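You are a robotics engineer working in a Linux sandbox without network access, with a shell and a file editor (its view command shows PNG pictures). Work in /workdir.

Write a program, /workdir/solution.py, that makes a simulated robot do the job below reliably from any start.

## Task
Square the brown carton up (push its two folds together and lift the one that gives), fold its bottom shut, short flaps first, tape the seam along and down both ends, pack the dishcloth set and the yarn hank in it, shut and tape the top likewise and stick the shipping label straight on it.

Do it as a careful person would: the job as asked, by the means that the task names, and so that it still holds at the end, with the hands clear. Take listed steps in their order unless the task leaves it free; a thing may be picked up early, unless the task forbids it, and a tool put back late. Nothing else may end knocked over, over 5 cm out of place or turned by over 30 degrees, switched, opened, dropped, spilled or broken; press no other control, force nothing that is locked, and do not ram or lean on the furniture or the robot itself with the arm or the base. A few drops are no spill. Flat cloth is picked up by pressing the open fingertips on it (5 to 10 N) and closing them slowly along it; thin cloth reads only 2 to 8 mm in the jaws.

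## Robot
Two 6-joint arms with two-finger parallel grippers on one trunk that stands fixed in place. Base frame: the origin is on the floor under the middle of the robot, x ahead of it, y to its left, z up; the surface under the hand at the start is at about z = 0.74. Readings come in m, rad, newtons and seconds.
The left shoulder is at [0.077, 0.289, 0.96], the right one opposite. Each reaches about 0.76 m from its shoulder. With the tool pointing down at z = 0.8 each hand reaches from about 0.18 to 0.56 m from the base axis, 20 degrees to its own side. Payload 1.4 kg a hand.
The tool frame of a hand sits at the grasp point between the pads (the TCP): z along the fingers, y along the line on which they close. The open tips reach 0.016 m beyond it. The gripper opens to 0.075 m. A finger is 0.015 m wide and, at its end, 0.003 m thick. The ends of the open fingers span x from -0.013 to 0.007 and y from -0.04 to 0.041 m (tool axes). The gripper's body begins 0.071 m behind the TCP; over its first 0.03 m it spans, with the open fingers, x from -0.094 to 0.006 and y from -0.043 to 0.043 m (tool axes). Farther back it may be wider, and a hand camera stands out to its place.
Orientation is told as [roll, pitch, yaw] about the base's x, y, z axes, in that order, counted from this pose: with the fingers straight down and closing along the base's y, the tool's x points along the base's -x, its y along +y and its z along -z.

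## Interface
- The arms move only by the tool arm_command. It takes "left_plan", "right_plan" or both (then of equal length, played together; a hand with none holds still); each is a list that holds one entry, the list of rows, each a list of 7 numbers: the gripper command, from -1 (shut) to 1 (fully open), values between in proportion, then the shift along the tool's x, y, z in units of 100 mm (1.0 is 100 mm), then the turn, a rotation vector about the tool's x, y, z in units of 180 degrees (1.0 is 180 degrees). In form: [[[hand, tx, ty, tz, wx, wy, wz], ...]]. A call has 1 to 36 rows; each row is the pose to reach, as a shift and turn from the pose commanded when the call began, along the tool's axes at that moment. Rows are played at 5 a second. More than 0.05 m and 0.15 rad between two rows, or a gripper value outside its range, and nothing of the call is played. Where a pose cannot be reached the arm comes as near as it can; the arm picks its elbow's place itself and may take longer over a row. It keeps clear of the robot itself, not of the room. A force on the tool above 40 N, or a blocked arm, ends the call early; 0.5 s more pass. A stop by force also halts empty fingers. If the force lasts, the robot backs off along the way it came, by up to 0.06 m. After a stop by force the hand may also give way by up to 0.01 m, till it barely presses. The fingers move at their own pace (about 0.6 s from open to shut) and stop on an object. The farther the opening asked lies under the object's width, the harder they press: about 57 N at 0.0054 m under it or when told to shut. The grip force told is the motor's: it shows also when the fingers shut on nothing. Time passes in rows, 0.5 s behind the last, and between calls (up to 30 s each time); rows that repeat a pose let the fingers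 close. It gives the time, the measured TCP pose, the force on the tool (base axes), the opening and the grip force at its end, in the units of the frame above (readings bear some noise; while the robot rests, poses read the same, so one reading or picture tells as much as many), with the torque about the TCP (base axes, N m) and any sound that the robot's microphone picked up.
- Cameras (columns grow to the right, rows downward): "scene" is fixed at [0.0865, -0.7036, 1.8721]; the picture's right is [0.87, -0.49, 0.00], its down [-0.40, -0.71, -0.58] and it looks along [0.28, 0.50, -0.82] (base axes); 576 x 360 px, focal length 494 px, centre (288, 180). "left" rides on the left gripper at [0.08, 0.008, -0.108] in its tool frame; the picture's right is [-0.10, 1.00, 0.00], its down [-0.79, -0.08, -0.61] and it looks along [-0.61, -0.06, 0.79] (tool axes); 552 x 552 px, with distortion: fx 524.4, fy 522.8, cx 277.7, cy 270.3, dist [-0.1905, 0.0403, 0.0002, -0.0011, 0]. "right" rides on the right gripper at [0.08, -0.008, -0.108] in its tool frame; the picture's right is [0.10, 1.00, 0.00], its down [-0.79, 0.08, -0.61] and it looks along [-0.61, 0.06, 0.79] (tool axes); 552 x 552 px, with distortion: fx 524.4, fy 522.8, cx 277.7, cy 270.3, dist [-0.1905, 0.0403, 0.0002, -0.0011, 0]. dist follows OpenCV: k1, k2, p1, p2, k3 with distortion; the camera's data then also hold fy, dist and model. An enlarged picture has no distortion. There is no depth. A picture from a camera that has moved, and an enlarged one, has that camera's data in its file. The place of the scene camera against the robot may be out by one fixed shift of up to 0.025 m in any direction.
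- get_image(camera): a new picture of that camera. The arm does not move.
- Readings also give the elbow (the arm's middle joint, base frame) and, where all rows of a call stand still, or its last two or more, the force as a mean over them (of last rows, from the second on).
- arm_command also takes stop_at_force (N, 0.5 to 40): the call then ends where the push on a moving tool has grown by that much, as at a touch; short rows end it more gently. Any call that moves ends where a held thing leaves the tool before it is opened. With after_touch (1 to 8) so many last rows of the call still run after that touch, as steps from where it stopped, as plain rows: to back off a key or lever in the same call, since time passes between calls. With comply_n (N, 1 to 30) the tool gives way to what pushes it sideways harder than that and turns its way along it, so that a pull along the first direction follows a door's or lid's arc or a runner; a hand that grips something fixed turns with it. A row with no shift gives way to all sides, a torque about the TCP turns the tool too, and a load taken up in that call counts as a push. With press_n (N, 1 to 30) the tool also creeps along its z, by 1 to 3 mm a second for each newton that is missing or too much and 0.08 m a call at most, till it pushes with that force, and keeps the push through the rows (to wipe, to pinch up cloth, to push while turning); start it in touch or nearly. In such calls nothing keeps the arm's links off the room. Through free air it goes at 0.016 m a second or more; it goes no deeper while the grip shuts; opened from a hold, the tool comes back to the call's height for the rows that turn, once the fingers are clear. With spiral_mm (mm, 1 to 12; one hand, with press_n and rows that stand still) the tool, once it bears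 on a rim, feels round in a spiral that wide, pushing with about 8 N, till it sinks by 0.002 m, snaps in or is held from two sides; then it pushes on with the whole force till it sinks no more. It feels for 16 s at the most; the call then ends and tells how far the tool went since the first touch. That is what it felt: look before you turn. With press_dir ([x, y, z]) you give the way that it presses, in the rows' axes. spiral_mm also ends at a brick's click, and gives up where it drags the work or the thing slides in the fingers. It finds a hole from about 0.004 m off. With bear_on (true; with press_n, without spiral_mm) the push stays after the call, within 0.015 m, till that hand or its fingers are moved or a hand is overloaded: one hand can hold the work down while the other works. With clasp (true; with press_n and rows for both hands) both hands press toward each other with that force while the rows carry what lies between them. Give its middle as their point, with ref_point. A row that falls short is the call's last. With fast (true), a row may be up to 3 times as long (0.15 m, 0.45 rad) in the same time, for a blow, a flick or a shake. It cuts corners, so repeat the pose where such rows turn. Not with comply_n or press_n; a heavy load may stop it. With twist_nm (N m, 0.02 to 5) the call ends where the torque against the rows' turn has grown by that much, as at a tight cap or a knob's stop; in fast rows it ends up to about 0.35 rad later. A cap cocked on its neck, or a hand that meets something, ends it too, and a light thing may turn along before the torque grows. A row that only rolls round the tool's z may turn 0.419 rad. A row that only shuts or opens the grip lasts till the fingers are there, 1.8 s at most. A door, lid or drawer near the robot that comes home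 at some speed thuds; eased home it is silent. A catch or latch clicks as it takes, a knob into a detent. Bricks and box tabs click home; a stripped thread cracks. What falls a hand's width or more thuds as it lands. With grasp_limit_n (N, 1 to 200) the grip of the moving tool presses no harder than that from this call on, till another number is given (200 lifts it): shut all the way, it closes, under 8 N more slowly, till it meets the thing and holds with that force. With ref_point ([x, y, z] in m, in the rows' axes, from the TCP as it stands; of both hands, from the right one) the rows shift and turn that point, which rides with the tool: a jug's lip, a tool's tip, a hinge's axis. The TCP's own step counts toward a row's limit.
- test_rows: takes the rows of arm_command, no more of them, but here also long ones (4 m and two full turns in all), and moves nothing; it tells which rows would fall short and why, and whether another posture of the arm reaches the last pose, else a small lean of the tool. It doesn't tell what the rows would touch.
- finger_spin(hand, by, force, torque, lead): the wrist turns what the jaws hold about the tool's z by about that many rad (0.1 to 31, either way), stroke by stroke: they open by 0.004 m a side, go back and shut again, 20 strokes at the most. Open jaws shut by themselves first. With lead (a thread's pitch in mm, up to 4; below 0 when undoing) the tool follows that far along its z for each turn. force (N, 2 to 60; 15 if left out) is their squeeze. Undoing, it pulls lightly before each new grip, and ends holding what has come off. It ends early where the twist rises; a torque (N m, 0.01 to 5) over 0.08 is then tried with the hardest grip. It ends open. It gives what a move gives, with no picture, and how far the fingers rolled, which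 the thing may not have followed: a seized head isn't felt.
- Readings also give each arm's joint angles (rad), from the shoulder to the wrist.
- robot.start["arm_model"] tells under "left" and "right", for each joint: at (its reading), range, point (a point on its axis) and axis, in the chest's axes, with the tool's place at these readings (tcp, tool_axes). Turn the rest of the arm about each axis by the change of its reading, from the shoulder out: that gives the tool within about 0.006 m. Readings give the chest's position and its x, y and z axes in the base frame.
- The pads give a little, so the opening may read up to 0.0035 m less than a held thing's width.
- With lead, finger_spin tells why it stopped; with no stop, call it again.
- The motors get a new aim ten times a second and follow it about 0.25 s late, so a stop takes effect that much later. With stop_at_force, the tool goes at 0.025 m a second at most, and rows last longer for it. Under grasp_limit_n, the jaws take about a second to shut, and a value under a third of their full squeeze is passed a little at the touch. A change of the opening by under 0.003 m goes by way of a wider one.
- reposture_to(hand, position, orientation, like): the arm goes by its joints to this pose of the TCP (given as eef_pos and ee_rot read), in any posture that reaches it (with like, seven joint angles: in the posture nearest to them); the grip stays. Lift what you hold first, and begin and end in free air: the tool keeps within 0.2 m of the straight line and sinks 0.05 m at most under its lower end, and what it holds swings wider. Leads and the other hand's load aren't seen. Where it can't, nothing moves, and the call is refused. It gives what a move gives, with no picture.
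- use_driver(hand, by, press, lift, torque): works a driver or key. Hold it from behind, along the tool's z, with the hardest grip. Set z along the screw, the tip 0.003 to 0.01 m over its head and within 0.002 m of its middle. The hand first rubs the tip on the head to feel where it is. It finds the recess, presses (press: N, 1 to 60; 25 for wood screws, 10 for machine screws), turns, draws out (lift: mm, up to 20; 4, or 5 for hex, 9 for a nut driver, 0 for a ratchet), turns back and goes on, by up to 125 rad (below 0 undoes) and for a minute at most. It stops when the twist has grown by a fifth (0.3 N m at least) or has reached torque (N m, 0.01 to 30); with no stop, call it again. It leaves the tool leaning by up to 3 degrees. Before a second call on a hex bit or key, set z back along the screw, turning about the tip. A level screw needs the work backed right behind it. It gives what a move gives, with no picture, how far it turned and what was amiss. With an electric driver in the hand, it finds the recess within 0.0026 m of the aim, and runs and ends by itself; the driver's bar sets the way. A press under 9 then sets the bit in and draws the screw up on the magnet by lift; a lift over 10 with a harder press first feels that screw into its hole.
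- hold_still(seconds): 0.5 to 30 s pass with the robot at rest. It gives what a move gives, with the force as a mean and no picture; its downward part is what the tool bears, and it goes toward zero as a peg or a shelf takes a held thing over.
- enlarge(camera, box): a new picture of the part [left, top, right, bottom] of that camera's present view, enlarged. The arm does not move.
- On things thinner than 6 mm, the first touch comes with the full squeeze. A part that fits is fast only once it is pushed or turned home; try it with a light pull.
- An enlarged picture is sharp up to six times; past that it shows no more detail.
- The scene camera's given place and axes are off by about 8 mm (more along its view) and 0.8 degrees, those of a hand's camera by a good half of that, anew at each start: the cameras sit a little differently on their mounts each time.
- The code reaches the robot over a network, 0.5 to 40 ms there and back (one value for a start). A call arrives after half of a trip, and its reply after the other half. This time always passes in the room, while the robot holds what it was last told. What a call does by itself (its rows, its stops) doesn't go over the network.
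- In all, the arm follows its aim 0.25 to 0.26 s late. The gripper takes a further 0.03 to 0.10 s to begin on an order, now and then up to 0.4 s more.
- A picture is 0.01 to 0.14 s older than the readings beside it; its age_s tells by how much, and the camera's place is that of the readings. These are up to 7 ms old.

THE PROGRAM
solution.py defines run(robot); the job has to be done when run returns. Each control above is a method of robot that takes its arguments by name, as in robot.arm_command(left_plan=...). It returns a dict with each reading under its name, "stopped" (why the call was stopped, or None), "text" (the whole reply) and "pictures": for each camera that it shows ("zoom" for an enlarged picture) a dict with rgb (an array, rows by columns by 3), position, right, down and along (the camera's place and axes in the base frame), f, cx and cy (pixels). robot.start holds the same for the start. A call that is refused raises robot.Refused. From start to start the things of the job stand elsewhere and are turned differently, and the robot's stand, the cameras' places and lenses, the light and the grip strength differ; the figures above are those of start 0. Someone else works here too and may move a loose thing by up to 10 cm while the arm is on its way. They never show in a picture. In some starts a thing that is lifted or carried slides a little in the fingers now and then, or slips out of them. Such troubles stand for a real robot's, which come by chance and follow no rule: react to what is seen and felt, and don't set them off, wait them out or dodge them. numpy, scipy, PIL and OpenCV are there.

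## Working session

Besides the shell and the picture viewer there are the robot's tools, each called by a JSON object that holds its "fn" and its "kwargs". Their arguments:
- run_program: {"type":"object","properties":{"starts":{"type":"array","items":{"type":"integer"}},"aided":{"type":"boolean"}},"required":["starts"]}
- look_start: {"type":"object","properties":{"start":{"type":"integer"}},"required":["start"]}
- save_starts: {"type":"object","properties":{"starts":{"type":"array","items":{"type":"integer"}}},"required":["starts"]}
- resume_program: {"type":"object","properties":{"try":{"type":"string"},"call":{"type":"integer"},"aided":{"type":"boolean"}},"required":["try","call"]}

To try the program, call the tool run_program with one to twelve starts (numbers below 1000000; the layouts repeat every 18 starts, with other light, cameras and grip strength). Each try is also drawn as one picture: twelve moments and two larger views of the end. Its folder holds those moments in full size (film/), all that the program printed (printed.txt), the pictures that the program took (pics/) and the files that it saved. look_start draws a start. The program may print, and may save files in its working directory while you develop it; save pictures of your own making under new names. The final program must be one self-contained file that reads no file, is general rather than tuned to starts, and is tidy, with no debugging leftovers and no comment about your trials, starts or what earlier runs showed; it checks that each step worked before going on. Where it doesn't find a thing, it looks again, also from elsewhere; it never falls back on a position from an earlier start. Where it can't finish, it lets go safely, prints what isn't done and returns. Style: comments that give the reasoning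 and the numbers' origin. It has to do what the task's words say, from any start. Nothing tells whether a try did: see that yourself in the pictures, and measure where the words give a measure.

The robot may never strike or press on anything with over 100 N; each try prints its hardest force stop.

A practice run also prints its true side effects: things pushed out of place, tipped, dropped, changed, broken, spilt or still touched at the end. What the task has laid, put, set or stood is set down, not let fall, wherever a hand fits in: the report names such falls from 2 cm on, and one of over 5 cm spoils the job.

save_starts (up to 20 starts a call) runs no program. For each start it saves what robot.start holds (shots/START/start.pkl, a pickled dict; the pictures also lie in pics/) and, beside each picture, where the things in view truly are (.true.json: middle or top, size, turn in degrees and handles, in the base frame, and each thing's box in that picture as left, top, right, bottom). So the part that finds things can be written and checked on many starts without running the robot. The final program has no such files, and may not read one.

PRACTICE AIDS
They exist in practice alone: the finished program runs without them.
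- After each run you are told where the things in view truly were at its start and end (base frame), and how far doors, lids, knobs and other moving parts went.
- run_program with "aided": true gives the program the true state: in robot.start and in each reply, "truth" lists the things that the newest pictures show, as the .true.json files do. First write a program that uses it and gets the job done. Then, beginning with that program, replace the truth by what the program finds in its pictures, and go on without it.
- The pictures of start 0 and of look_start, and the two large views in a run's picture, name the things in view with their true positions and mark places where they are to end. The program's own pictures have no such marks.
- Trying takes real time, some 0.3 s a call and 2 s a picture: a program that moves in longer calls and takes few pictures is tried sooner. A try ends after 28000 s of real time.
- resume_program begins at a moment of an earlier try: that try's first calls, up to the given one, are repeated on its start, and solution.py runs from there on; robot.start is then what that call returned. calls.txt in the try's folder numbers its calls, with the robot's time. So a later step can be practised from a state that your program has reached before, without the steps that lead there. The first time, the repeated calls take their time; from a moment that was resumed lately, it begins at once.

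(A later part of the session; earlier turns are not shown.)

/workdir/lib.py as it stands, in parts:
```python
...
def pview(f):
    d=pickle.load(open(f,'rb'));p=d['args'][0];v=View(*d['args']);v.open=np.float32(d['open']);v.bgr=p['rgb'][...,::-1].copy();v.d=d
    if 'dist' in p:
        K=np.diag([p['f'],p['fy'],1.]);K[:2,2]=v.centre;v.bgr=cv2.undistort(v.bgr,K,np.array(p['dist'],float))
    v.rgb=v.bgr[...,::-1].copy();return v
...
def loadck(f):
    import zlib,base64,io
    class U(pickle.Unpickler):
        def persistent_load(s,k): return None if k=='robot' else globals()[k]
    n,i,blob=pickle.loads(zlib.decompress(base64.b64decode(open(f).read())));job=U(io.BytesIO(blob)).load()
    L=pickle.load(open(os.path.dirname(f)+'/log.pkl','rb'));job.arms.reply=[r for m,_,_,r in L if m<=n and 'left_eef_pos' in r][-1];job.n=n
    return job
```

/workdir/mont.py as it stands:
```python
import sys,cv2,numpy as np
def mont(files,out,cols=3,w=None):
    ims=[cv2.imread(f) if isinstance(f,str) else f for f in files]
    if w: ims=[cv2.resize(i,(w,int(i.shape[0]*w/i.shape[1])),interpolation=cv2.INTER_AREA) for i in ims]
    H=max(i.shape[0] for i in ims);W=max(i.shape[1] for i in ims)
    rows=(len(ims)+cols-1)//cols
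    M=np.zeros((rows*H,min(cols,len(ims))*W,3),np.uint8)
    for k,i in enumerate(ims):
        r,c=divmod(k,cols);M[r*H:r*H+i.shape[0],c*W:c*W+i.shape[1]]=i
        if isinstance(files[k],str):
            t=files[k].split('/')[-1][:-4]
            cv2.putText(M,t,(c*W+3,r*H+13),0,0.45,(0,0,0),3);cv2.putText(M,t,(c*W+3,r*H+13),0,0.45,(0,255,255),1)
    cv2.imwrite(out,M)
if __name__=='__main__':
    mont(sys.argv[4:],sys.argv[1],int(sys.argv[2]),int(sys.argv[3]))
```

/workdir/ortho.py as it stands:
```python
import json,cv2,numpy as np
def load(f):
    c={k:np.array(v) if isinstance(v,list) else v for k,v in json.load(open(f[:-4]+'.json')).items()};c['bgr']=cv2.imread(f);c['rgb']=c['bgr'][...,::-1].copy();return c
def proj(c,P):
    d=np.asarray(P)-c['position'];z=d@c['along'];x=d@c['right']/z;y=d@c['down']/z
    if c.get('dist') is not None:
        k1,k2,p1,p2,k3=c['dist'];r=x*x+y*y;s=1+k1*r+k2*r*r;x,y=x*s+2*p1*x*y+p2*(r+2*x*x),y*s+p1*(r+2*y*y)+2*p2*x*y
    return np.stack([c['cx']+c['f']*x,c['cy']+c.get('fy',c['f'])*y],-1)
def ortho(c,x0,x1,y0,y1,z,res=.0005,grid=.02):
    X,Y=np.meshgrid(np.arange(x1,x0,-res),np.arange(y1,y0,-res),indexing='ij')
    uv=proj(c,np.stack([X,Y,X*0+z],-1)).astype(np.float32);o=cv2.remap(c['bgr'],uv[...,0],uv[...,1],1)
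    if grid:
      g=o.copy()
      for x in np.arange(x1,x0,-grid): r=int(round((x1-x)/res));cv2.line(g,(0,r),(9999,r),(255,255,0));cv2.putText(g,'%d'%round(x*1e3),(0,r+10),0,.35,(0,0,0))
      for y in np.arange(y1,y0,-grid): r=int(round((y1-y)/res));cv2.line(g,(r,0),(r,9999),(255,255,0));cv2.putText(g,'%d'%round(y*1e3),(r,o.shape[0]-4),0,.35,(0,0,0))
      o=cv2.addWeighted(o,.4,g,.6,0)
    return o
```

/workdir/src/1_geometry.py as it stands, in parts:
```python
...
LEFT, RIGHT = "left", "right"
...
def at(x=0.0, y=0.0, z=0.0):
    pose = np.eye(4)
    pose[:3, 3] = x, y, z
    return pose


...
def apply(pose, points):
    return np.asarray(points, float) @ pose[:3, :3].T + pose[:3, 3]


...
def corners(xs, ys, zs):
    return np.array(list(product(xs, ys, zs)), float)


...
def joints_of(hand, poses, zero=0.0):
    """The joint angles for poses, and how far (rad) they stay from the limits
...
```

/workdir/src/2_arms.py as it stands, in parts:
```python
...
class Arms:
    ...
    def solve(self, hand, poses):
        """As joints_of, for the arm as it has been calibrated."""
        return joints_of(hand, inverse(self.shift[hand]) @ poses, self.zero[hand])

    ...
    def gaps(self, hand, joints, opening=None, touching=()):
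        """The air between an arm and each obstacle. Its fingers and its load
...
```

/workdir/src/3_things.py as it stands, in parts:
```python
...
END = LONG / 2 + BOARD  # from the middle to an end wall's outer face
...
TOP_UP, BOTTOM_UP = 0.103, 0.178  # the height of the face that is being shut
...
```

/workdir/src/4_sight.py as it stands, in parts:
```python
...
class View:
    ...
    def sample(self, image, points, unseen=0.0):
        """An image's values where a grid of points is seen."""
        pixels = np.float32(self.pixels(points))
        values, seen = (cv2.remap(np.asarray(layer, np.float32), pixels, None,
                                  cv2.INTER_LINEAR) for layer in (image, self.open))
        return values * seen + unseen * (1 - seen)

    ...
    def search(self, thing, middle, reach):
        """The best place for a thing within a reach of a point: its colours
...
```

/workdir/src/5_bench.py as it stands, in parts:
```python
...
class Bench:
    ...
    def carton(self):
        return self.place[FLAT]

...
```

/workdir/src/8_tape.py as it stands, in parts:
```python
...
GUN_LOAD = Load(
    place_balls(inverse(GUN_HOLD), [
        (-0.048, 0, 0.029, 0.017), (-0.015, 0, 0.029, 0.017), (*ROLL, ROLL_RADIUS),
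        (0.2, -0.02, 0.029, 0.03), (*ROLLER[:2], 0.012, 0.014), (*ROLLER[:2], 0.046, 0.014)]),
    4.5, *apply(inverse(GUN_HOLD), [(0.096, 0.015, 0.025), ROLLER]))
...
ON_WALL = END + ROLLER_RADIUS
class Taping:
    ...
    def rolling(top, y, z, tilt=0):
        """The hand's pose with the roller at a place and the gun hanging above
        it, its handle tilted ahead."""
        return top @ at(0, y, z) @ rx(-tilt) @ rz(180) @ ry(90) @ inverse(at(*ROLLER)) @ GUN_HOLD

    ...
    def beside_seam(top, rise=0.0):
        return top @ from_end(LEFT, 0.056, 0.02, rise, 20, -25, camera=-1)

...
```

View /workdir/v/a.png

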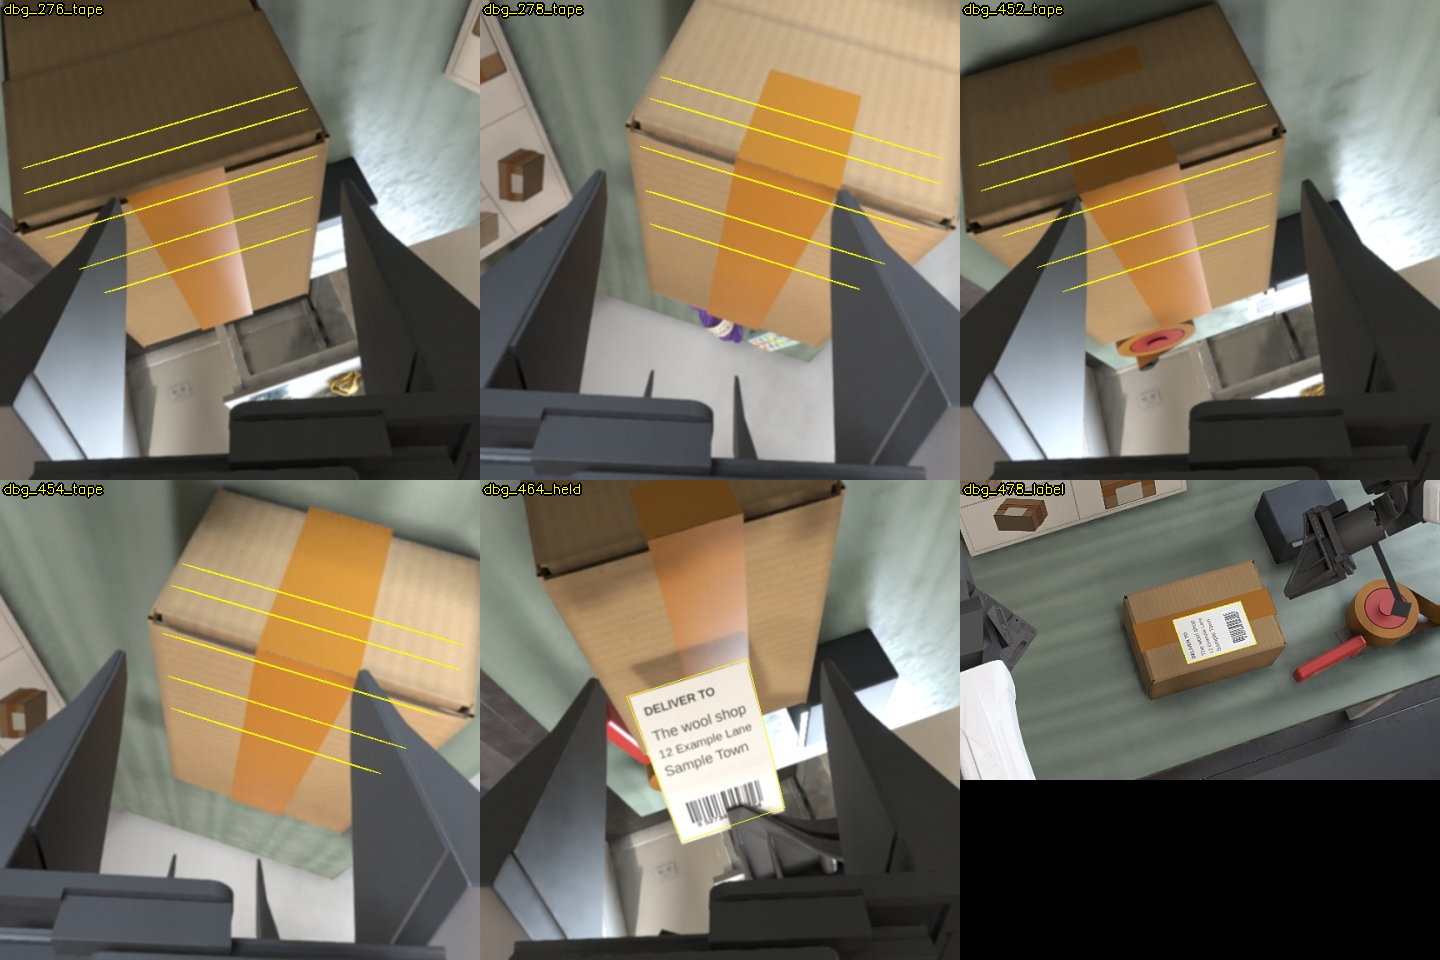

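```bash
cd /workdir && for s in 23 31 32 20; do echo == $s; grep -E "roll|inhand tape|heard" runs/064_start$s/out.txt | cut -c1-150 | sed 's/000000000[0-9]*//g;s/99999999[0-9]*//g' | head -$([ $s = 23 ] && echo 34 || echo 15); done; grep -n "def true" -A0 dev.py; python3 - <<'E'
import pickle
L=pickle.load(open('runs/064_start23/log.pkl','rb'))
seen=set()
for l in L[::-1]:
    for t in l[3].get('truth') or []:
        if t['name'] not in seen and ('tape' in t['name'] or t['name']=='brown carton'): seen.add(t['name']); print(t)
E
```

```text
== 23
[229] inhand tape gun 0.022 [89. 18. 26.] [-5.  2. 27.] 
[233] inhand tape gun 0.022 [82. 17. 33.] [-12.  -1.  36.] 
[235] roll (-0.1255, -0.062, 0, 5, 0) [-0.003 -0.126 -0.064] [-0.148 -5.778 -3.1  ]
[236] !! attempt:2081>tape:2213>lay:1903>roll:1894>_run:406 heard rip, rip
[237] roll (-0.1015, 0.018, 0, 0, 0) [-0.004 -0.097  0.014] [ 2.313 -2.524 -3.2  ]
[238] !! attempt:2081>tape:2213>lay:1905>roll:1894>_run:406 heard rip, rip
[239] roll (-0.04, 0.012, 0, 0, -8) [-0.    -0.05   0.006] [ 1.602 -2.05   4.2  ]
[243] !! attempt:2081>tape:2213>lay:1909>roll:1894>_run:406 heard rip, rip, rip, rip
[244] !! attempt:2081>tape:2213>lay:1909>roll:1894>_run:415>_run:406 heard rip
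[245] roll (0.0785, 0.012, 52, 0, -8) [-0.003  0.072  0.014] [-0.807 -1.445  4.4  ]
[246] !! attempt:2081>tape:2213>lay:1910>roll:1894>_run:406 heard rip
[247] roll (0.1255, -0.024, 52, 0, 0) [-0.     0.129 -0.026] [ 1.411  1.634 -4.   ]
[249] roll (0.1255, -0.062, 52, -5, -1) [-0.008  0.116 -0.059] [ 0.332  3.814 -2.3  ]
[250] !! attempt:2081>tape:2213>lay:1914>roll:1894>_run:406 heard snap
[251] roll (0.1295, -0.062, 30, -4, 0) [ 0.004  0.124 -0.057] [-0.987  4.959 -4.7  ]
[253] roll (0.1255, 0.06, 25, 0, 0) [-0.003  0.125  0.058] [ 0.013 -0.36  -4.5  ]
[257] inhand tape gun 0.0217 [89. 17. 27.] [-5.  2. 29.] 
[404] inhand tape gun 0.0217 [91. 19. 29.] [-3.  1. 29.] 
[407] inhand tape gun 0.0217 [84. 19. 35.] [-10.  -1.  37.] 
[408] !! attempt:2081>tape:2213>lay:1901>roll:1894>_run:406 heard rip
[409] roll (-0.1255, -0.062, 0, 5, 0) [-0.002 -0.126 -0.064] [ 1.031 -7.399 -5.8  ]
[410] !! attempt:2081>tape:2213>lay:1903>roll:1894>_run:406 heard snap, rip
[411] roll (-0.1015, 0.018, 0, 0, 0) [-0.005 -0.096  0.013] [ 3.073 -2.714 -2.4  ]
[412] !! attempt:2081>tape:2213>lay:1905>roll:1894>_run:406 heard rip, rip
[413] roll (-0.04, 0.012, 0, 0, -8) [ 0.003 -0.052  0.01 ] [ 2.294 -2.661  3.7  ]
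[417] !! attempt:2081>tape:2213>lay:1909>roll:1894>_run:406 heard rip, rip, rip, rip, rip
[418] !! attempt:2081>tape:2213>lay:1909>roll:1894>_run:415>_run:406 heard rip
[419] roll (0.0785, 0.012, 52, 0, -8) [-0.001  0.073  0.017] [-1.571 -1.753  5.1  ]
[420] !! attempt:2081>tape:2213>lay:1910>roll:1894>_run:406 heard rip
[421] roll (0.1255, -0.024, 52, 0, 0) [-0.     0.128 -0.026] [-0.41   0.567 -2.8  ]
[422] !! attempt:2081>tape:2213>lay:1912>roll:1894>_run:406 heard rip, snap, rip
[423] roll (0.1255, -0.062, 52, -5, -1) [-0.007  0.118 -0.062] [-0.659  3.472 -2.   ]
[424] !! attempt:2081>tape:2213>lay:1914>roll:1894>_run:406 heard snap
[425] roll (0.1295, -0.062, 30, -4, 0) [ 0.007  0.126 -0.053] [ 1.187  3.82  -3.4  ]
== 31
[235] inhand tape gun 0.0218 [87. 21. 27.] [-7.  2. 28.] 
[238] inhand tape gun 0.0218 [80. 18. 29.] [-13.  -0.  30.] 
[240] roll (-0.1255, -0.062, 0, 5, 0) [-0.003 -0.124 -0.067] [ 1.438 -7.479 -3.8  ]
[241] !! attempt:2081>tape:2213>lay:1903>roll:1894>_run:406 heard rip, rip
[242] roll (-0.1015, 0.018, 0, 0, 0) [-0.003 -0.098  0.015] [ 1.815 -1.79  -3.7  ]
[243] !! attempt:2081>tape:2213>lay:1905>roll:1894>_run:406 heard rip, rip
[244] roll (-0.04, 0.012, 0, 0, -8) [-0.002 -0.05   0.004] [ 1.379 -2.931  1.9  ]
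[248] !! attempt:2081>tape:2213>lay:1909>roll:1894>_run:406 heard rip, rip, rip, rip, rip
[249] !! attempt:2081>tape:2213>lay:1909>roll:1894>_run:415>_run:406 heard rip
[250] roll (0.0785, 0.012, 52, 0, -8) [-0.004  0.076  0.008] [-0.158 -1.194  3.8  ]
[251] !! attempt:2081>tape:2213>lay:1910>roll:1894>_run:406 heard rip
[252] roll (0.1255, -0.024, 52, 0, 0) [-0.001  0.129 -0.028] [ 1.196 -0.519 -2.5  ]
[253] !! attempt:2081>tape:2213>lay:1912>roll:1894>_run:406 heard rip
[254] roll (0.1255, -0.062, 52, -5, -1) [-0.009  0.117 -0.062] [-0.073  2.607 -2.6  ]
[255] !! attempt:2081>tape:2213>lay:1914>roll:1894>_run:406 heard snap
== 32
[246] inhand tape gun 0.0224 [81. 20. 25.] [-11.   2.  20.] 
[250] inhand tape gun 0.0218 [81. 16. 19.] [-13.  -3.  26.] 
[252] roll (-0.1255, -0.062, 0, 5, 0) [-0.003 -0.121 -0.067] [ 0.606 -6.161 -3.2  ]
[254] roll (-0.1015, 0.018, 0, 0, 0) [-0.005 -0.095  0.013] [ 1.994 -2.505 -2.6  ]
[255] !! attempt:2081>tape:2213>lay:1905>roll:1894>_run:406 heard rip, rip
[256] roll (-0.04, 0.012, 0, 0, -8) [-0.001 -0.048  0.005] [ 1.115 -2.163  3.8  ]
[260] !! attempt:2081>tape:2213>lay:1909>roll:1894>_run:406 heard snap
[262] roll (0.0785, 0.012, 52, 0, -8) [-0.     0.079  0.007] [-0.245 -2.179  2.1  ]
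[264] roll (0.1255, -0.024, 52, 0, 0) [-0.003  0.128 -0.027] [ 0.959 -0.282 -2.9  ]
[266] roll (0.1255, -0.062, 52, -5, -1) [-0.006  0.12  -0.064] [ 0.11  4.2  -2.2 ]
[268] roll (0.1295, -0.062, 30, -4, 0) [ 0.     0.125 -0.061] [ 1.629  3.836 -3.8  ]
[269] !! attempt:2081>tape:2213>lay:1915>roll:1894>_run:406 right hand out of reac row 19 (row 19: the arm would meet the other arm; short by 0.004 m 
[270] !! attempt:2081>tape:2213>lay:1915>roll:1894>_run:415>_run:406 right hand out of reac row 1 (row 1: the arm would meet the other arm; short by 0
[271] !! attempt:2081>tape:2213>lay:1915>roll:1894>_run:415>_run:415>_run:406 right hand out of reac row 1 (row 1: the arm would meet the other arm; s
[272] !! :2081>tape:2213>lay:1915>roll:1894>_run:415>_run:415>_run:415>_run:406 right hand out of reac row 1 (row 1: the arm would meet the other arm;
== 20
[233] inhand tape gun 0.022 [91. 18. 29.] [-3.  0. 30.] 
[236] inhand tape gun 0.022 [82. 17. 31.] [-11.  -1.  33.] 
[238] roll (-0.1255, -0.062, 0, 5, 0) [-0.001 -0.128 -0.064] [ 0.432 -6.228 -2.8  ]
[239] !! attempt:2081>tape:2213>lay:1903>roll:1894>_run:406 heard rip
[240] roll (-0.1015, 0.018, 0, 0, 0) [-0.004 -0.096  0.013] [ 2.307 -0.8   -3.1  ]
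[241] !! attempt:2081>tape:2213>lay:1905>roll:1894>_run:406 heard rip, rip
[242] roll (-0.04, 0.012, 0, 0, -8) [-0.    -0.05   0.005] [ 0.664 -2.112  3.3  ]
[246] !! attempt:2081>tape:2213>lay:1909>roll:1894>_run:406 heard rip, rip, rip, rip
[247] !! attempt:2081>tape:2213>lay:1909>roll:1894>_run:415>_run:406 heard rip
[248] roll (0.0785, 0.012, 52, 0, -8) [-0.005  0.074  0.01 ] [-1.202 -1.239  2.4  ]
[249] !! attempt:2081>tape:2213>lay:1910>roll:1894>_run:406 heard rip
[250] roll (0.1255, -0.024, 52, 0, 0) [-0.002  0.13  -0.028] [ 0.969 -0.657 -2.8  ]
[251] !! attempt:2081>tape:2213>lay:1912>roll:1894>_run:406 heard rip
[252] roll (0.1255, -0.062, 52, -5, -1) [-0.009  0.115 -0.06 ] [-1.308  3.003 -2.5  ]
[253] !! attempt:2081>tape:2213>lay:1914>roll:1894>_run:406 heard snap
50:def true(name='carton'):
{'name': 'brown carton', 'centre': [0.499, -0.015, 0.792], 'size': [0.22, 0.101, 0.004], 'yaw': -92.0, 'tilt': 90, 'foot_top_z': [0.742, 0.843]}
{'name': 'red tape gun', 'centre': [0.342, -0.289, 0.769], 'size': [0.307, 0.125, 0.058], 'yaw': -81.0, 'tilt': 0, 'foot_top_z': [0.74, 0.798], 'handles': [[0.31, -0.199, 0.769]]}
```

```bash
cd /workdir && cat > /tmp/snd.py <<'E'
import sys,re,glob
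for d in sorted(sum([glob.glob(f'runs/{p}*') for p in sys.argv[1:]],[])):
    try: T=open(d+'/out.txt').read().splitlines()
    except: continue
    cur='';row=[];ih=''
    for l in T:
        if 'inhand tape' in l:
            if row: print(d[5:],'|'.join(row),ih); row=[]
            ih=re.sub(r'\s+',' ',l.split('gun')[1]).replace('.]',']').replace('. ',' '); cur=''
        m=re.search(r'heard (.*)',l)
        if m and 'roll' in l: cur+=m[1].replace('rip','r').replace('snap','S').replace(', ','')
        if '] roll' in l: row.append(cur.ljust(3)); cur=''
    if row: print(d[5:],'|'.join(row),ih)
E
python3 /tmp/snd.py 05 06; ls runs/064_start32/pics | awk '$0>"245" && $0<"270"' | grep png; ls exp
```

```text
055_start0    |r  |rr |rrrrrr|   |rr |   |   |   |   |    
056_start0    |rr |rr |rrrrrr|r  |   |   |r  |   |   |   |S  |    
057_start0    |rr |rr |rrrrrr|r  |   |r  |r  |S  |   |   |   |   |    
061_start0 r  |Sr |rr |rrrrrr|r  |rSr|S  |    
062_start6 r  |r  |rr |rrrrr|r  |   |S  |     0.0218 [77 13 33] [-15 -7 34] 
063_start10    |r  |rrr|rrrrrr|r  |r  |S  |     0.022 [82 22 34] [-10 2 35] 
063_start10 r  |Sr |rr |rrrrrrr|r  |rSr|S  |     0.022 [83 23 33] [-10 3 35] 
063_start13    |rr |rr |rrrrrr|r  |r  |S  |     0.0218 [86 16 30] [-8 -3 32] 
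063_start16    |rr |rr |rrrrrr|r  |r  |S  |     0.0218 [82 12 29] [-12 -5 30] 
063_start16 r  |Srr|rr |rrrrrr|r  |r  |SrS|     0.0218 [80 13 30] [-12 -4 31] 
063_start17    |rr |rr |rrrrrr|r  |r  |S  |     0.0217 [83 15 31] [-10 -4 34] 
063_start17 r  |Sr |rr |rrrrrrr|r  |rSr|S  |     0.0217 [85 16 31] [-8 -3 34] 
063_start9 r  |r  |rr |rrrrr|r  |   |S  |     0.0218 [74 18 31] [-18 -1 32] 
064_start19    |r  |rrr|rrrrrr|r  |r  |S    0.022 [85 17 36] [-8 -2 38] 
064_start19    |rr |rr |rrrrrr|r  |r  |S    0.022 [82 17 35] [-12 -3 37] 
064_start19    |rr |rr |rrrrrr|r  |r  |S    0.022 [83 17 33] [-9 -2 39] 
064_start20    |r  |rr |rrrrr|r  |r  |S    0.022 [82 17 31] [-11 -1 33] 
064_start20    |rr |rr |rrrrr|r  |r  |S    0.022 [80 17 33] [-13 -2 33] 
064_start20    |r  |rr |rrrrr|r  |   |S    0.022 [82 17 34] [-12 -2 33] 
064_start22    |rr |rr |rrrrrr|r  |   |S    0.022 [81 15 29] [-12 -2 31] 
064_start22    |rr |rr |rrrrr|r  |r  |S    0.022 [83 15 29] [-11 -2 32] 
064_start22    |rr |rr |rrrrr|r  |   |S    0.022 [82 15 30] [-12 -2 32] 
064_start23    |rr |rr |rrrrr|r  |   |S  |     0.022 [82 17 33] [-12 -1 36] 
064_start23 r  |Sr |rr |rrrrrr|r  |rSr|S  |     0.0217 [84 19 35] [-10 -1 37] 
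064_start27    |rr |rr |rrrrrr|r  |r  |S    0.0218 [79 13 27] [-15 -5 32] 
064_start27    |rr |rr |rrrrr|r  |   |S    0.0218 [79 14 28] [-14 -5 33] 
064_start27    |rr |rr |rrrrr|r  |   |S    0.0218 [80 13 29] [-13 -7 32] 
064_start29    |rr |rr |rrrrrr|r  |r  |     0.0218 [86 19 34] [-7 -0 36] 
064_start29    |r  |rr |rrrrrr|r  |r  |S    0.0218 [84 19 36] [-9 -0 37] 
064_start29    |rr |rr |rrrrrr|r  |r  |S    0.0218 [84 18 36] [-10 -1 36] 
064_start30    |rr |rr |rrrrrr|r  |r  |S    0.022 [78 17 28] [-14 -2 32] 
064_start30    |rr |rr |rrrrrr|r  |r  |S    0.022 [79 17 29] [-15 -2 32] 
064_start30 r  |r  |rr |rrrrr|r  |r  |S    0.022 [79 17 31] [-15 -2 32] 
064_start31    |rr |rr |rrrrrr|r  |r  |S    0.0218 [80 18 29] [-13 -0 30] 
064_start31    |rr |rr |rrrrr|r  |   |S    0.0218 [81 18 29] [-12 -1 31] 
064_start32    |   |rr |S  |   |   |     0.0218 [81 16 19] [-13 -3 26] 
064_start32    |rr |rr |rrrrrr|r  |rr |S    0.0218 [78 16 32] [-14 -4 34] 
064_start32    |rr |rr |rrrrr|r  |rr |S    0.0218 [78 16 32] [-14 -4 34] 
064_start35    |rr |rr |rrrrrr|r  |r  |S    0.0218 [84 17 33] [-9 -2 35] 
064_start35    |rr |rr |rrrrrr|r  |r  |S    0.0218 [84 15 33] [-10 -3 34] 
064_start35    |rr |rr |rrrrr|r  |r  |S    0.0218 [81 16 33] [-11 -2 35] 
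252_zoom.png
258_zoom.png
263_zoom.png
c1.py
e1.py
e10.py
e11.py
e12.py
e13.py
e14.py
e15.py
e16.py
e2.py
e3.py
e4.py
e5.py
e6.py
e7.py
e8.py
e9.py
f1.py
f2.py
```

```bash
cd /workdir && for s in 32 19 29; do grep -A9 "== STEP 7" runs/064_start$s/out.txt | tail -5 | cut -c1-170; grep -m1 -A1 "take tape" runs/064_start$s/out.txt | cut -c1-170; done; D=runs/064_start32; rm -f v/a.png; python3 mont.py v/a.png 3 480 $D/dbg_246_inhand.jpg $D/dbg_250_inhand.jpg runs/064_start23/dbg_233_inhand.jpg $D/pics/252_zoom.png $D/pics/258_zoom.png $D/pics/263_zoom.png
```

```text
[239]  choose _best_way:1349 r [0.667, (0.036, -0.003, 4.5)] spare 0.53 gap 0.007 beam 0.1s
[241] find tape gun hand (0.213, -0.278, -76.0) ('T', [0.214, -0.267, 0.769], -76.5, 0, '')
[242] !! attempt:2081>tape:2212>take_gun:1841>take:1379>_run:406 right hand out of reac row 9 (row 9: the arm would meet the robot's body; short by 0.005 m and 0.0 rad)
[243] !! attempt:2081>tape:2212>take_gun:1841>take:1379>_run:415>_run:406 right hand out of reac row 1 (row 1: the arm would meet the robot's body; short by 0.013 m and 0
[244] !! empt:2081>tape:2212>take_gun:1841>take:1379>_run:415>_run:415>_run:406 right hand out of reac row 1 (row 1: the arm would meet the robot's body; short by 0.012 m
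[245] take tape gun 0.0224 (0.213, -0.278, -76.0) ('T', [0.217, -0.271, 0.775], -74.5, 16, '')
[246] inhand tape gun 0.0224 [81. 20. 25.] [-11.   2.  20.] 
[259]  choose _best_way:1349 r [0.0, (0.036, 0.0, -0.0)] spare 0.13 gap 0.028 tape gun 0.1s
[261] find tape gun hand (0.357, -0.417, -81.8) ('T', [0.356, -0.41, 0.769], -81.8, 0, '')
[262] reach tape gun [ 0.005  0.004 -0.   ]
[263] take tape gun 0.022 (0.357, -0.417, -81.8) ('T', [0.359, -0.41, 0.769], -81.8, 0, '')
[264] inhand tape gun 0.022 [91. 17. 31.] [-2. -0. 31.] 
[263] take tape gun 0.022 (0.357, -0.417, -81.8) ('T', [0.359, -0.41, 0.769], -81.8, 0, '')
[264] inhand tape gun 0.022 [91. 17. 31.] [-2. -0. 31.] 
[229]  choose _best_way:1349 r [0.0, (0.036, 0.0, -0.0)] spare 0.74 gap 0.028 tape gun 0.1s
[231] find tape gun hand (0.392, -0.286, -100.8) ('T', [0.394, -0.281, 0.769], -101.2, 0, '')
[232] reach tape gun [-0.001  0.002  0.001]
[233] take tape gun 0.0218 (0.392, -0.286, -100.8) ('T', [0.393, -0.281, 0.769], -100.2, 0, '')
[234] inhand tape gun 0.0218 [89. 20. 29.] [-5.  2. 30.] 
[233] take tape gun 0.0218 (0.392, -0.286, -100.8) ('T', [0.393, -0.281, 0.769], -100.2, 0, '')
[234] inhand tape gun 0.0218 [89. 20. 29.] [-5.  2. 30.] 
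```

View /workdir/v/a.png

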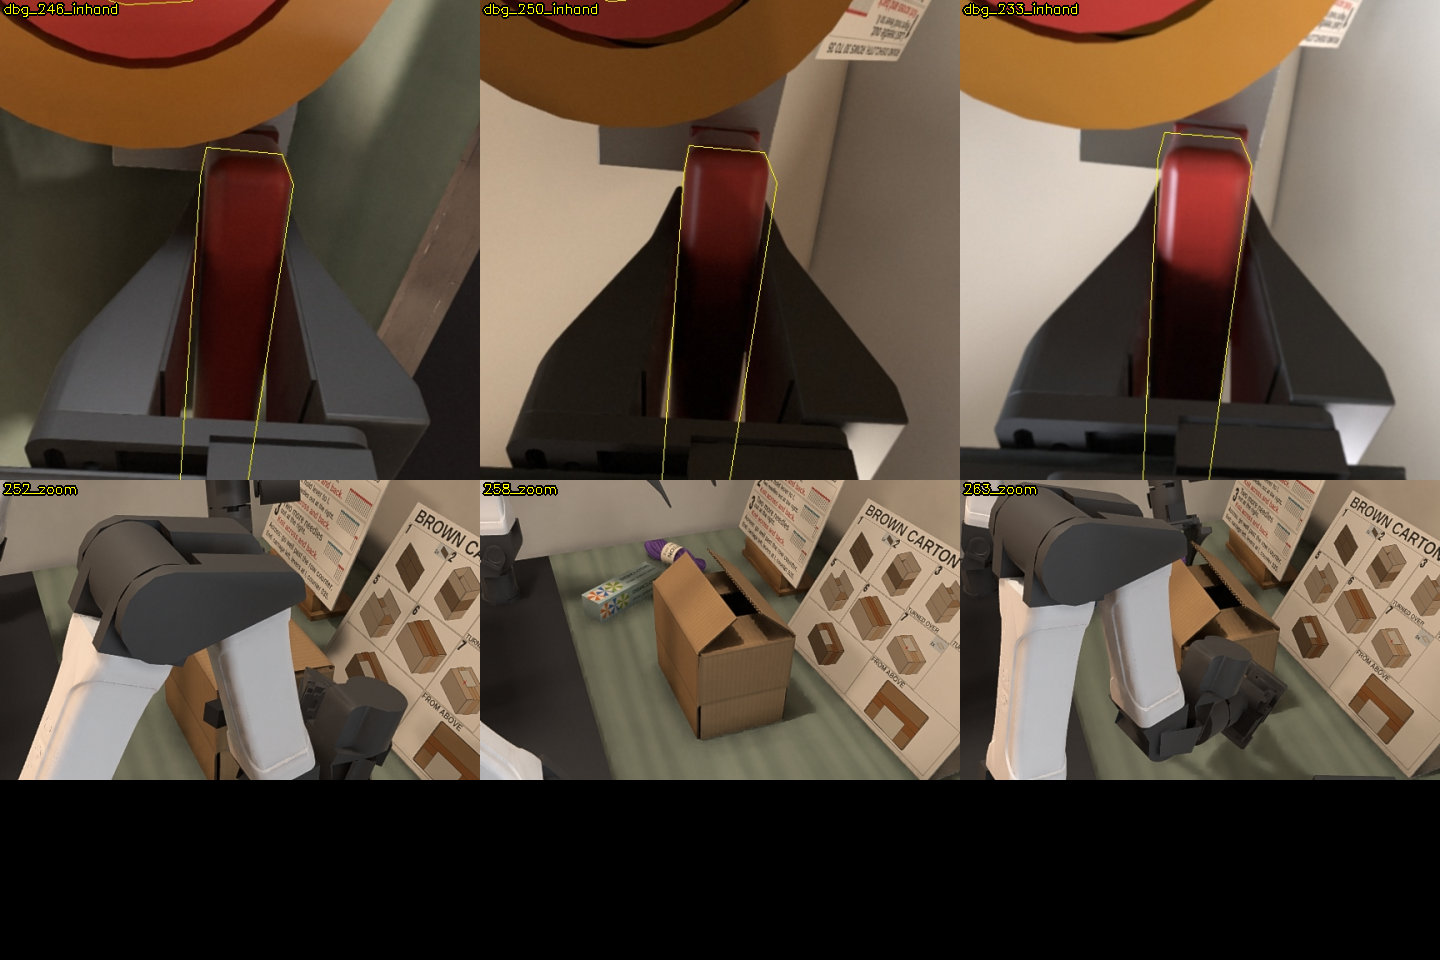

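```bash
cd /workdir && cat lib.py | head -40; cat > /tmp/m1.py <<'E'
from lib import *
for n,side in ((276,1),(278,-1),(452,1),(454,-1)):
    v,d=pview(f'runs/064_start23/dbg_{n}_tape.pkl'); top=d['frames'][0]
    xs=np.linspace(-.07,.07,57); zs=np.arange(0,-.1,-.004)
    P=np.array([corners(xs,(side*END,),(z,)) for z in zs]); o=v.sample(v.red+v.yellow,apply(top,P))
    c=np.median(o[:,abs(xs)<.018],1)-np.median(o[:,abs(xs)>.038],1)
    print(n,''.join('#' if a>.2 else '.' for a in c), 'x',[xs[r-np.median(r[abs(xs)>.038])>.2][[0,-1]].round(3) for r in o[[4,8]] if (r-np.median(r[abs(xs)>.038])>.2).any()])
E
cp /tmp/m1.py m1.py; python3 m1.py; grep -h "find .* hand" runs/06[2-4]*/out.txt | python3 -c "
import sys,re
for l in sys.stdin:
    m=re.findall(r'-?\d+\.\d+',l)
    if 'None' in l or abs(float(m[0])-float(m[3]))+abs(float(m[1])-float(m[4]))>.03: print(l.strip()[:150])"
```

```text
"""dev: import the program's parts"""
import glob,json,pickle,os,sys
os.chdir('/workdir')
exec(''.join(open(f).read() for f in sorted(glob.glob('src/[0-9]_*.py'))))
from ortho import load
from mont import mont
np.set_printoptions(precision=3,suppress=True,linewidth=200)
def view(f,off=0,tint=None):
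    p=load(f);v=View(p,np.zeros(3)+off,tint);v.bgr=p['bgr']
    if 'dist' in p:
        K=np.diag([p['f'],p['fy'],1.]);K[:2,2]=v.centre;v.bgr=cv2.undistort(v.bgr,K,p['dist'])
    return v
def draw(v,frame,shape,col=(0,255,255)):
    for p in shape: cv2.polylines(v.bgr,[cv2.convexHull(np.int32(np.clip(v.pixels(apply(frame,p)),-9999,9999)))],True,col,1)
def xy(f): return None if f is None else (round(float(f[0,3]),3),round(float(f[1,3]),3),round(float(yaw_of(f)),1))
def truth0(n):
    T={}
    for k in('scene','left','right'):
        for t in json.load(open(f'shots/{n}/pics/000_{k}.true.json'))['things']:T[t['name']]=t
    return T
def true_frame(T,thing):
    k={'carton':'brown carton','tape gun':'red tape gun','label':'shipping label'}.get(thing.name,thing.name)
    if k not in T: return None
    t=T[k]
    if thing.name=='tape gun': return on_table(*t['handles'][0][:2],t['yaw'])
    return on_table(*t['centre'][:2],t['yaw']+(90 if thing.name in('carton','label') else 0))
def pview(f):
    d=pickle.load(open(f,'rb'));p=d['args'][0];v=View(*d['args']);v.open=np.float32(d['open']);v.bgr=p['rgb'][...,::-1].copy();v.d=d
    if 'dist' in p:
        K=np.diag([p['f'],p['fy'],1.]);K[:2,2]=v.centre;v.bgr=cv2.undistort(v.bgr,K,np.array(p['dist'],float))
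    v.rgb=v.bgr[...,::-1].copy();return v
def dbg(*a,**k): pass
snap=true=dbg
def loadck(f):
    import zlib,base64,io
    class U(pickle.Unpickler):
        def persistent_load(s,k): return None if k=='robot' else globals()[k]
    n,i,blob=pickle.loads(zlib.decompress(base64.b64decode(open(f).read())));job=U(io.BytesIO(blob)).load()
    L=pickle.load(open(os.path.dirname(f)+'/log.pkl','rb'));job.arms.reply=[r for m,_,_,r in L if m<=n and 'left_eef_pos' in r][-1];job.n=n
    return job
[102] find dishcloth set hand None ('T', [0.426, 0.225, 0.765], 95.5, 0, '')
[103] find dishcloth set hand None ('T', [0.335, 0.377, 0.765], -143.3, 0, '')
[108] find dishcloth set hand None ('T', [0.335, 0.377, 0.765], -143.3, 0, '')
[106] find yarn hank hand None ('T', [0.563, 0.482, 0.766], -110.9, 0, '')
[111] find yarn hank hand None ('T', [0.563, 0.482, 0.766], -110.9, 0, '')
[116] find yarn hank hand None ('T', [0.563, 0.482, 0.766], -110.9, 0, '')
[121] find yarn hank hand None ('T', [0.563, 0.482, 0.766], -110.9, 0, '')
[126] find yarn hank hand None ('T', [0.563, 0.482, 0.766], -110.9, 0, '')
[131] find yarn hank hand None ('T', [0.563, 0.482, 0.766], -110.9, 0, '')
[141] find yarn hank hand None ('T', [0.563, 0.482, 0.766], -110.9, 0, '')
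[146] find yarn hank hand None ('T', [0.563, 0.482, 0.766], -110.9, 0, '')
[151] find yarn hank hand None ('T', [0.563, 0.482, 0.766], -110.9, 0, '')
[156] find yarn hank hand None ('T', [0.563, 0.482, 0.766], -110.9, 0, '')
[161] find yarn hank hand None ('T', [0.563, 0.482, 0.766], -110.9, 0, '')
[166] find yarn hank hand None ('T', [0.563, 0.482, 0.766], -110.9, 0, '')
[176] find yarn hank hand None ('T', [0.563, 0.482, 0.766], -110.9, 0, '')
[181] find yarn hank hand None ('T', [0.563, 0.482, 0.766], -110.9, 0, '')
[91] find dishcloth set hand None ('T', [0.332, 0.506, 0.765], -108.0, 0, '')
[103] find yarn hank hand None ('T', [0.616, 0.207, 0.766], 124.4, 0, '')
[108] find yarn hank hand None ('T', [0.616, 0.207, 0.766], 124.4, 0, '')
[113] find yarn hank hand None ('T', [0.616, 0.207, 0.766], 124.4, 0, '')
[118] find yarn hank hand None ('T', [0.616, 0.207, 0.766], 124.4, 0, '')
[123] find yarn hank hand None ('T', [0.616, 0.207, 0.766], 124.4, 0, '')
[128] find yarn hank hand None ('T', [0.616, 0.207, 0.766], 124.4, 0, '')
[139] find yarn hank hand None ('T', [0.616, 0.207, 0.766], 124.4, 0, '')
[144] find yarn hank hand None ('T', [0.616, 0.207, 0.766], 124.4, 0, '')
[149] find yarn hank hand None ('T', [0.616, 0.207, 0.766], 124.4, 0, '')
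[154] find yarn hank hand None ('T', [0.616, 0.207, 0.766], 124.4, 0, '')
[159] find yarn hank hand None ('T', [0.616, 0.207, 0.766], 124.4, 0, '')
[164] find yarn hank hand None ('T', [0.616, 0.207, 0.766], 124.4, 0, '')
[174] find yarn hank hand None ('T', [0.616, 0.207, 0.766], 124.4, 0, '')
[179] find yarn hank hand None ('T', [0.616, 0.207, 0.766], 124.4, 0, '')
[184] find yarn hank hand None ('T', [0.616, 0.207, 0.766], 124.4, 0, '')
[189] find yarn hank hand None ('T', [0.616, 0.207, 0.766], 124.4, 0, '')
[194] find yarn hank hand None ('T', [0.616, 0.207, 0.766], 124.4, 0, '')
[199] find yarn hank hand None ('T', [0.616, 0.207, 0.766], 124.4, 0, '')
[335] find dishcloth set hand None ('T', [0.37, 0.048, 0.772], -90.8, 0, '')
[344] find dishcloth set hand None ('T', [0.37, 0.048, 0.772], -90.8, 0, '')
[349] find dishcloth set hand None ('T', [0.37, 0.048, 0.772], -90.8, 0, '')
[351] find dishcloth set hand None ('T', [0.37, 0.048, 0.772], -90.8, 0, '')
[353] find dishcloth set hand (0.215, -0.052, -84.0) ('T', [0.37, 0.048, 0.772], -90.8, 0, '')
[355] find dishcloth set hand None ('T', [0.37, 0.048, 0.772], -90.8, 0, '')
[361] find dishcloth set hand None ('T', [0.37, 0.048, 0.772], -90.8, 0, '')
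[363] find dishcloth set hand None ('T', [0.37, 0.048, 0.772], -90.8, 0, '')
[365] find dishcloth set hand None ('T', [0.37, 0.048, 0.772], -90.8, 0, '')
[367] find dishcloth set hand None ('T', [0.37, 0.048, 0.772], -90.8, 0, '')
[369] find dishcloth set hand None ('T', [0.37, 0.048, 0.772], -90.8, 0, '')
[371] find dishcloth set hand None ('T', [0.37, 0.048, 0.772], -90.8, 0, '')
[378] find dishcloth set hand None ('T', [0.37, 0.048, 0.772], -90.8, 0, '')
[384] find dishcloth set hand None ('T', [0.37, 0.048, 0.772], -90.8, 0, '')
[386] find dishcloth set hand None ('T', [0.37, 0.048, 0.772], -90.8, 0, '')
[388] find dishcloth set hand None ('T', [0.37, 0.048, 0.772], -90.8, 0, '')
[390] find dishcloth set hand None ('T', [0.37, 0.048, 0.772], -90.8, 0, '')
[392] find dishcloth set hand None ('T', [0.37, 0.048, 0.772], -90.8, 0, '')
[394] find dishcloth set hand None ('T', [0.37, 0.048, 0.772], -90.8, 0, '')
[103] find dishcloth set hand (0.322, 0.232, 83.0) ('T', [0.331, 0.289, 0.765], 99.7, 0, '')
[105] find dishcloth set hand (0.339, 0.227, 93.0) ('T', [0.331, 0.289, 0.765], 99.7, 0, '')
[107] find dishcloth set hand (0.347, 0.226, 98.0) ('T', [0.331, 0.289, 0.765], 99.7, 0, '')
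[104] find dishcloth set hand None ('T', [0.342, 0.245, 0.765], 106.7, 0, '')
[109] find dishcloth set hand None ('T', [0.342, 0.245, 0.765], 106.7, 0, '')
[114] find dishcloth set hand None ('T', [0.342, 0.245, 0.765], 106.7, 0, '')
[119] find dishcloth set hand None ('T', [0.342, 0.245, 0.765], 106.7, 0, '')
[124] find dishcloth set hand None ('T', [0.342, 0.245, 0.765], 106.7, 0, '')
[129] find dishcloth set hand None ('T', [0.342, 0.245, 0.765], 106.7, 0, '')
[109] find dishcloth set hand None ('T', [0.357, 0.39, 0.765], 120.4, 0, '')
[114] find dishcloth set hand None ('T', [0.357, 0.39, 0.765], 120.4, 0, '')
[119] find dishcloth set hand None ('T', [0.357, 0.39, 0.765], 120.4, 0, '')
[124] find dishcloth set hand None ('T', [0.357, 0.39, 0.765], 120.4, 0, '')
[129] find dishcloth set hand None ('T', [0.357, 0.39, 0.765], 120.4, 0, '')
[139] find dishcloth set hand None ('T', [0.357, 0.39, 0.765], 120.4, 0, '')
[144] find dishcloth set hand None ('T', [0.357, 0.39, 0.765], 120.4, 0, '')
[149] find dishcloth set hand None ('T', [0.357, 0.39, 0.765], 120.4, 0, '')
[154] find dishcloth set hand None ('T', [0.357, 0.39, 0.765], 120.4, 0, '')
[159] find dishcloth set hand None ('T', [0.357, 0.39, 0.765], 120.4, 0, '')
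[169] find dishcloth set hand None ('T', [0.357, 0.39, 0.765], 120.4, 0, '')
[174] find dishcloth set hand None ('T', [0.357, 0.39, 0.765], 120.4, 0, '')
[179] find dishcloth set hand None ('T', [0.357, 0.39, 0.765], 120.4, 0, '')
[184] find dishcloth set hand None ('T', [0.357, 0.39, 0.765], 120.4, 0, '')
[189] find dishcloth set hand None ('T', [0.357, 0.39, 0.765], 120.4, 0, '')
[105] find dishcloth set hand None ('T', [0.475, 0.388, 0.765], 110.0, 0, '')
[110] find dishcloth set hand None ('T', [0.475, 0.388, 0.765], 110.0, 0, '')
[115] find dishcloth set hand None ('T', [0.475, 0.388, 0.765], 110.0, 0, '')
[120] find dishcloth set hand None ('T', [0.475, 0.388, 0.765], 110.0, 0, '')
[125] find dishcloth set hand None ('T', [0.475, 0.388, 0.765], 110.0, 0, '')
[135] find dishcloth set hand None ('T', [0.475, 0.388, 0.765], 110.0, 0, '')
[140] find dishcloth set hand None ('T', [0.475, 0.388, 0.765], 110.0, 0, '')
[145] find dishcloth set hand None ('T', [0.475, 0.388, 0.765], 110.0, 0, '')
[150] find dishcloth set hand None ('T', [0.475, 0.388, 0.765], 110.0, 0, '')
[155] find dishcloth set hand None ('T', [0.475, 0.388, 0.765], 110.0, 0, '')
[165] find dishcloth set hand None ('T', [0.475, 0.388, 0.765], 110.0, 0, '')
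[170] find dishcloth set hand None ('T', [0.475, 0.388, 0.765], 110.0, 0, '')
[175] find dishcloth set hand None ('T', [0.475, 0.388, 0.765], 110.0, 0, '')
[180] find dishcloth set hand None ('T', [0.475, 0.388, 0.765], 110.0, 0, '')
[185] find dishcloth set hand None ('T', [0.475, 0.388, 0.765], 110.0, 0, '')
[107] find dishcloth set hand (0.333, 0.491, 164.0) ('T', [0.36, 0.478, 0.765], 158.6, 0, '')
[109] find dishcloth set hand (0.295, 0.513, 158.0) ('T', [0.36, 0.478, 0.765], 158.6, 0, '')
[111] find dishcloth set hand (0.254, 0.529, 158.0) ('T', [0.36, 0.478, 0.765], 158.6, 0, '')
[113] find dishcloth set hand None ('T', [0.36, 0.478, 0.765], 158.6, 0, '')
[118] find dishcloth set hand (0.331, 0.491, 164.0) ('T', [0.36, 0.478, 0.765], 158.6, 0, '')
[370] find dishcloth set hand (0.29, 0.517, 159.0) ('T', [0.36, 0.478, 0.765], 158.6, 0, '')
[372] find dishcloth set hand None ('T', [0.36, 0.478, 0.765], 158.6, 0, '')
[377] find dishcloth set hand (0.329, 0.491, 164.0) ('T', [0.36, 0.478, 0.765], 158.6, 0, '')
[379] find dishcloth set hand (0.289, 0.518, 159.0) ('T', [0.36, 0.478, 0.765], 158.6, 0, '')
[381] find dishcloth set hand None ('T', [0.36, 0.478, 0.765], 158.6, 0, '')
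[391] find dishcloth set hand (0.326, 0.492, 164.0) ('T', [0.36, 0.478, 0.765], 158.6, 0, '')
[393] find dishcloth set hand (0.284, 0.519, 157.0) ('T', [0.36, 0.478, 0.765], 158.6, 0, '')
[395] find dishcloth set hand None ('T', [0.36, 0.478, 0.765], 158.6, 0, '')
[400] find dishcloth set hand (0.328, 0.491, 165.0) ('T', [0.36, 0.478, 0.765], 158.6, 0, '')
[402] find dishcloth set hand (0.288, 0.518, 159.0) ('T', [0.36, 0.478, 0.765], 158.6, 0, '')
[409] find dishcloth set hand None ('T', [0.36, 0.478, 0.765], 158.6, 0, '')
[414] find dishcloth set hand (0.331, 0.491, 164.0) ('T', [0.36, 0.478, 0.765], 158.6, 0, '')
[416] find dishcloth set hand (0.288, 0.517, 157.0) ('T', [0.36, 0.478, 0.765], 158.6, 0, '')
[418] find dishcloth set hand None ('T', [0.36, 0.478, 0.765], 158.6, 0, '')
[423] find dishcloth set hand (0.328, 0.491, 165.0) ('T', [0.36, 0.478, 0.765], 158.6, 0, '')
[91] find dishcloth set hand None ('T', [0.352, 0.443, 0.765], 96.0, 0, '')Traceback (most recent call last):
  File "/workdir/m1.py", line 3, in <module>
    v,d=pview(f'runs/064_start23/dbg_{n}_tape.pkl'); top=d['frames'][0]
    ^^^
TypeError: cannot unpack non-iterable View object
```

```bash
cd /workdir && sed -i "s/v,d=pview(\(.*\)); top=d/v=pview(\1); top=v.d/" m1.py && python3 m1.py; cat > m2.py <<'E'
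from lib import *
T=Taping
stops=[(0,END-.035,.012,52),(0,ON_WALL,-.062,52),(0,ON_WALL+.004,-.062,30),(0,ON_WALL+.025,-.05,40),(0,ON_WALL+.025,.02,42),(0,ON_WALL,.06,25),(-.02,ON_WALL+.025,-.05,40),(-.04,ON_WALL+.025,0,40),(-.06,ON_WALL+.025,.04,35),(-.06,ON_WALL,.06,25),(-.06,.05,.06,10)]
for f in sorted(glob.glob('runs/064*/ck7'))+glob.glob('runs/064*/ck16'):
    j=loadck(f);a=j.arms;top=j.bench.carton@at(z=BOTTOM_UP if f[-1]=='7' else TOP_UP)
    a.aim[LEFT]=T.beside_seam(top);a.jaws[LEFT]=0;a.load[RIGHT]=GUN_LOAD
    P=[T.rolling(top@at(s[0]),*s[1:]) for s in stops];q=joints_of(RIGHT,P)[0];g=a.gaps(RIGHT,q,.022)
    print(f[14:],'arm',(1000*g[:,-1]).round().astype(int),'beam',int(1000*g[:,-2].min()),'sp',(100*a.solve(RIGHT,P)[1]).round().astype(int))
E
python3 m2.py | sed 's/  */ /g'
```

```text
276 ......................... x []
278 ###############.......... x [array([-0.025,  0.02 ]), array([-0.025,  0.02 ])]
452 ##########......#####.... x [array([-0.025,  0.02 ]), array([-0.025,  0.02 ])]
454 ######################### x [array([-0.025,  0.02 ]), array([-0.025,  0.02 ])]
19/ck7 arm [26 19 23 17 14 42 35 54 81 96 80] beam 54 sp [ 90 78 82 87 84 117 84 80 84 109 114]
20/ck7 arm [30 30 23 26 24 46 45 65 90 96 80] beam 51 sp [ 81 70 80 78 76 109 75 72 75 102 114]
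22/ck7 arm [30 30 23 26 27 46 45 67 91 96 80] beam 54 sp [ 88 78 81 86 97 126 79 87 97 108 115]
23/ck7 arm [30 30 23 26 23 46 45 64 90 96 80] beam 53 sp [ 88 80 81 88 88 121 81 85 89 107 115]
27/ck7 arm [30 28 23 26 22 46 45 62 86 96 80] beam 55 sp [ 89 77 82 86 83 116 83 80 84 111 117]
29/ck7 arm [30 30 23 26 23 46 45 64 91 96 80] beam 52 sp [ 83 75 74 82 81 115 76 77 81 105 111]
30/ck7 arm [30 27 23 26 21 46 44 62 87 96 80] beam 52 sp [ 91 79 83 88 85 118 83 82 86 111 118]
31/ck7 arm [30 30 23 26 24 46 45 64 93 96 80] beam 58 sp [ 83 73 76 81 95 122 74 83 95 106 112]
32/ck7 arm [30 27 23 26 20 46 44 62 87 96 80] beam 53 sp [ 86 74 78 82 80 113 79 75 79 106 111]
35/ck7 arm [18 10 23 13 7 34 29 43 68 90 80] beam 52 sp [ 96 85 95 93 90 121 90 88 92 117 124]
23/ck16 arm [30 30 23 26 22 46 45 65 86 96 80] beam -6 sp [72 48 66 71 87 96 66 68 72 78 85]
```

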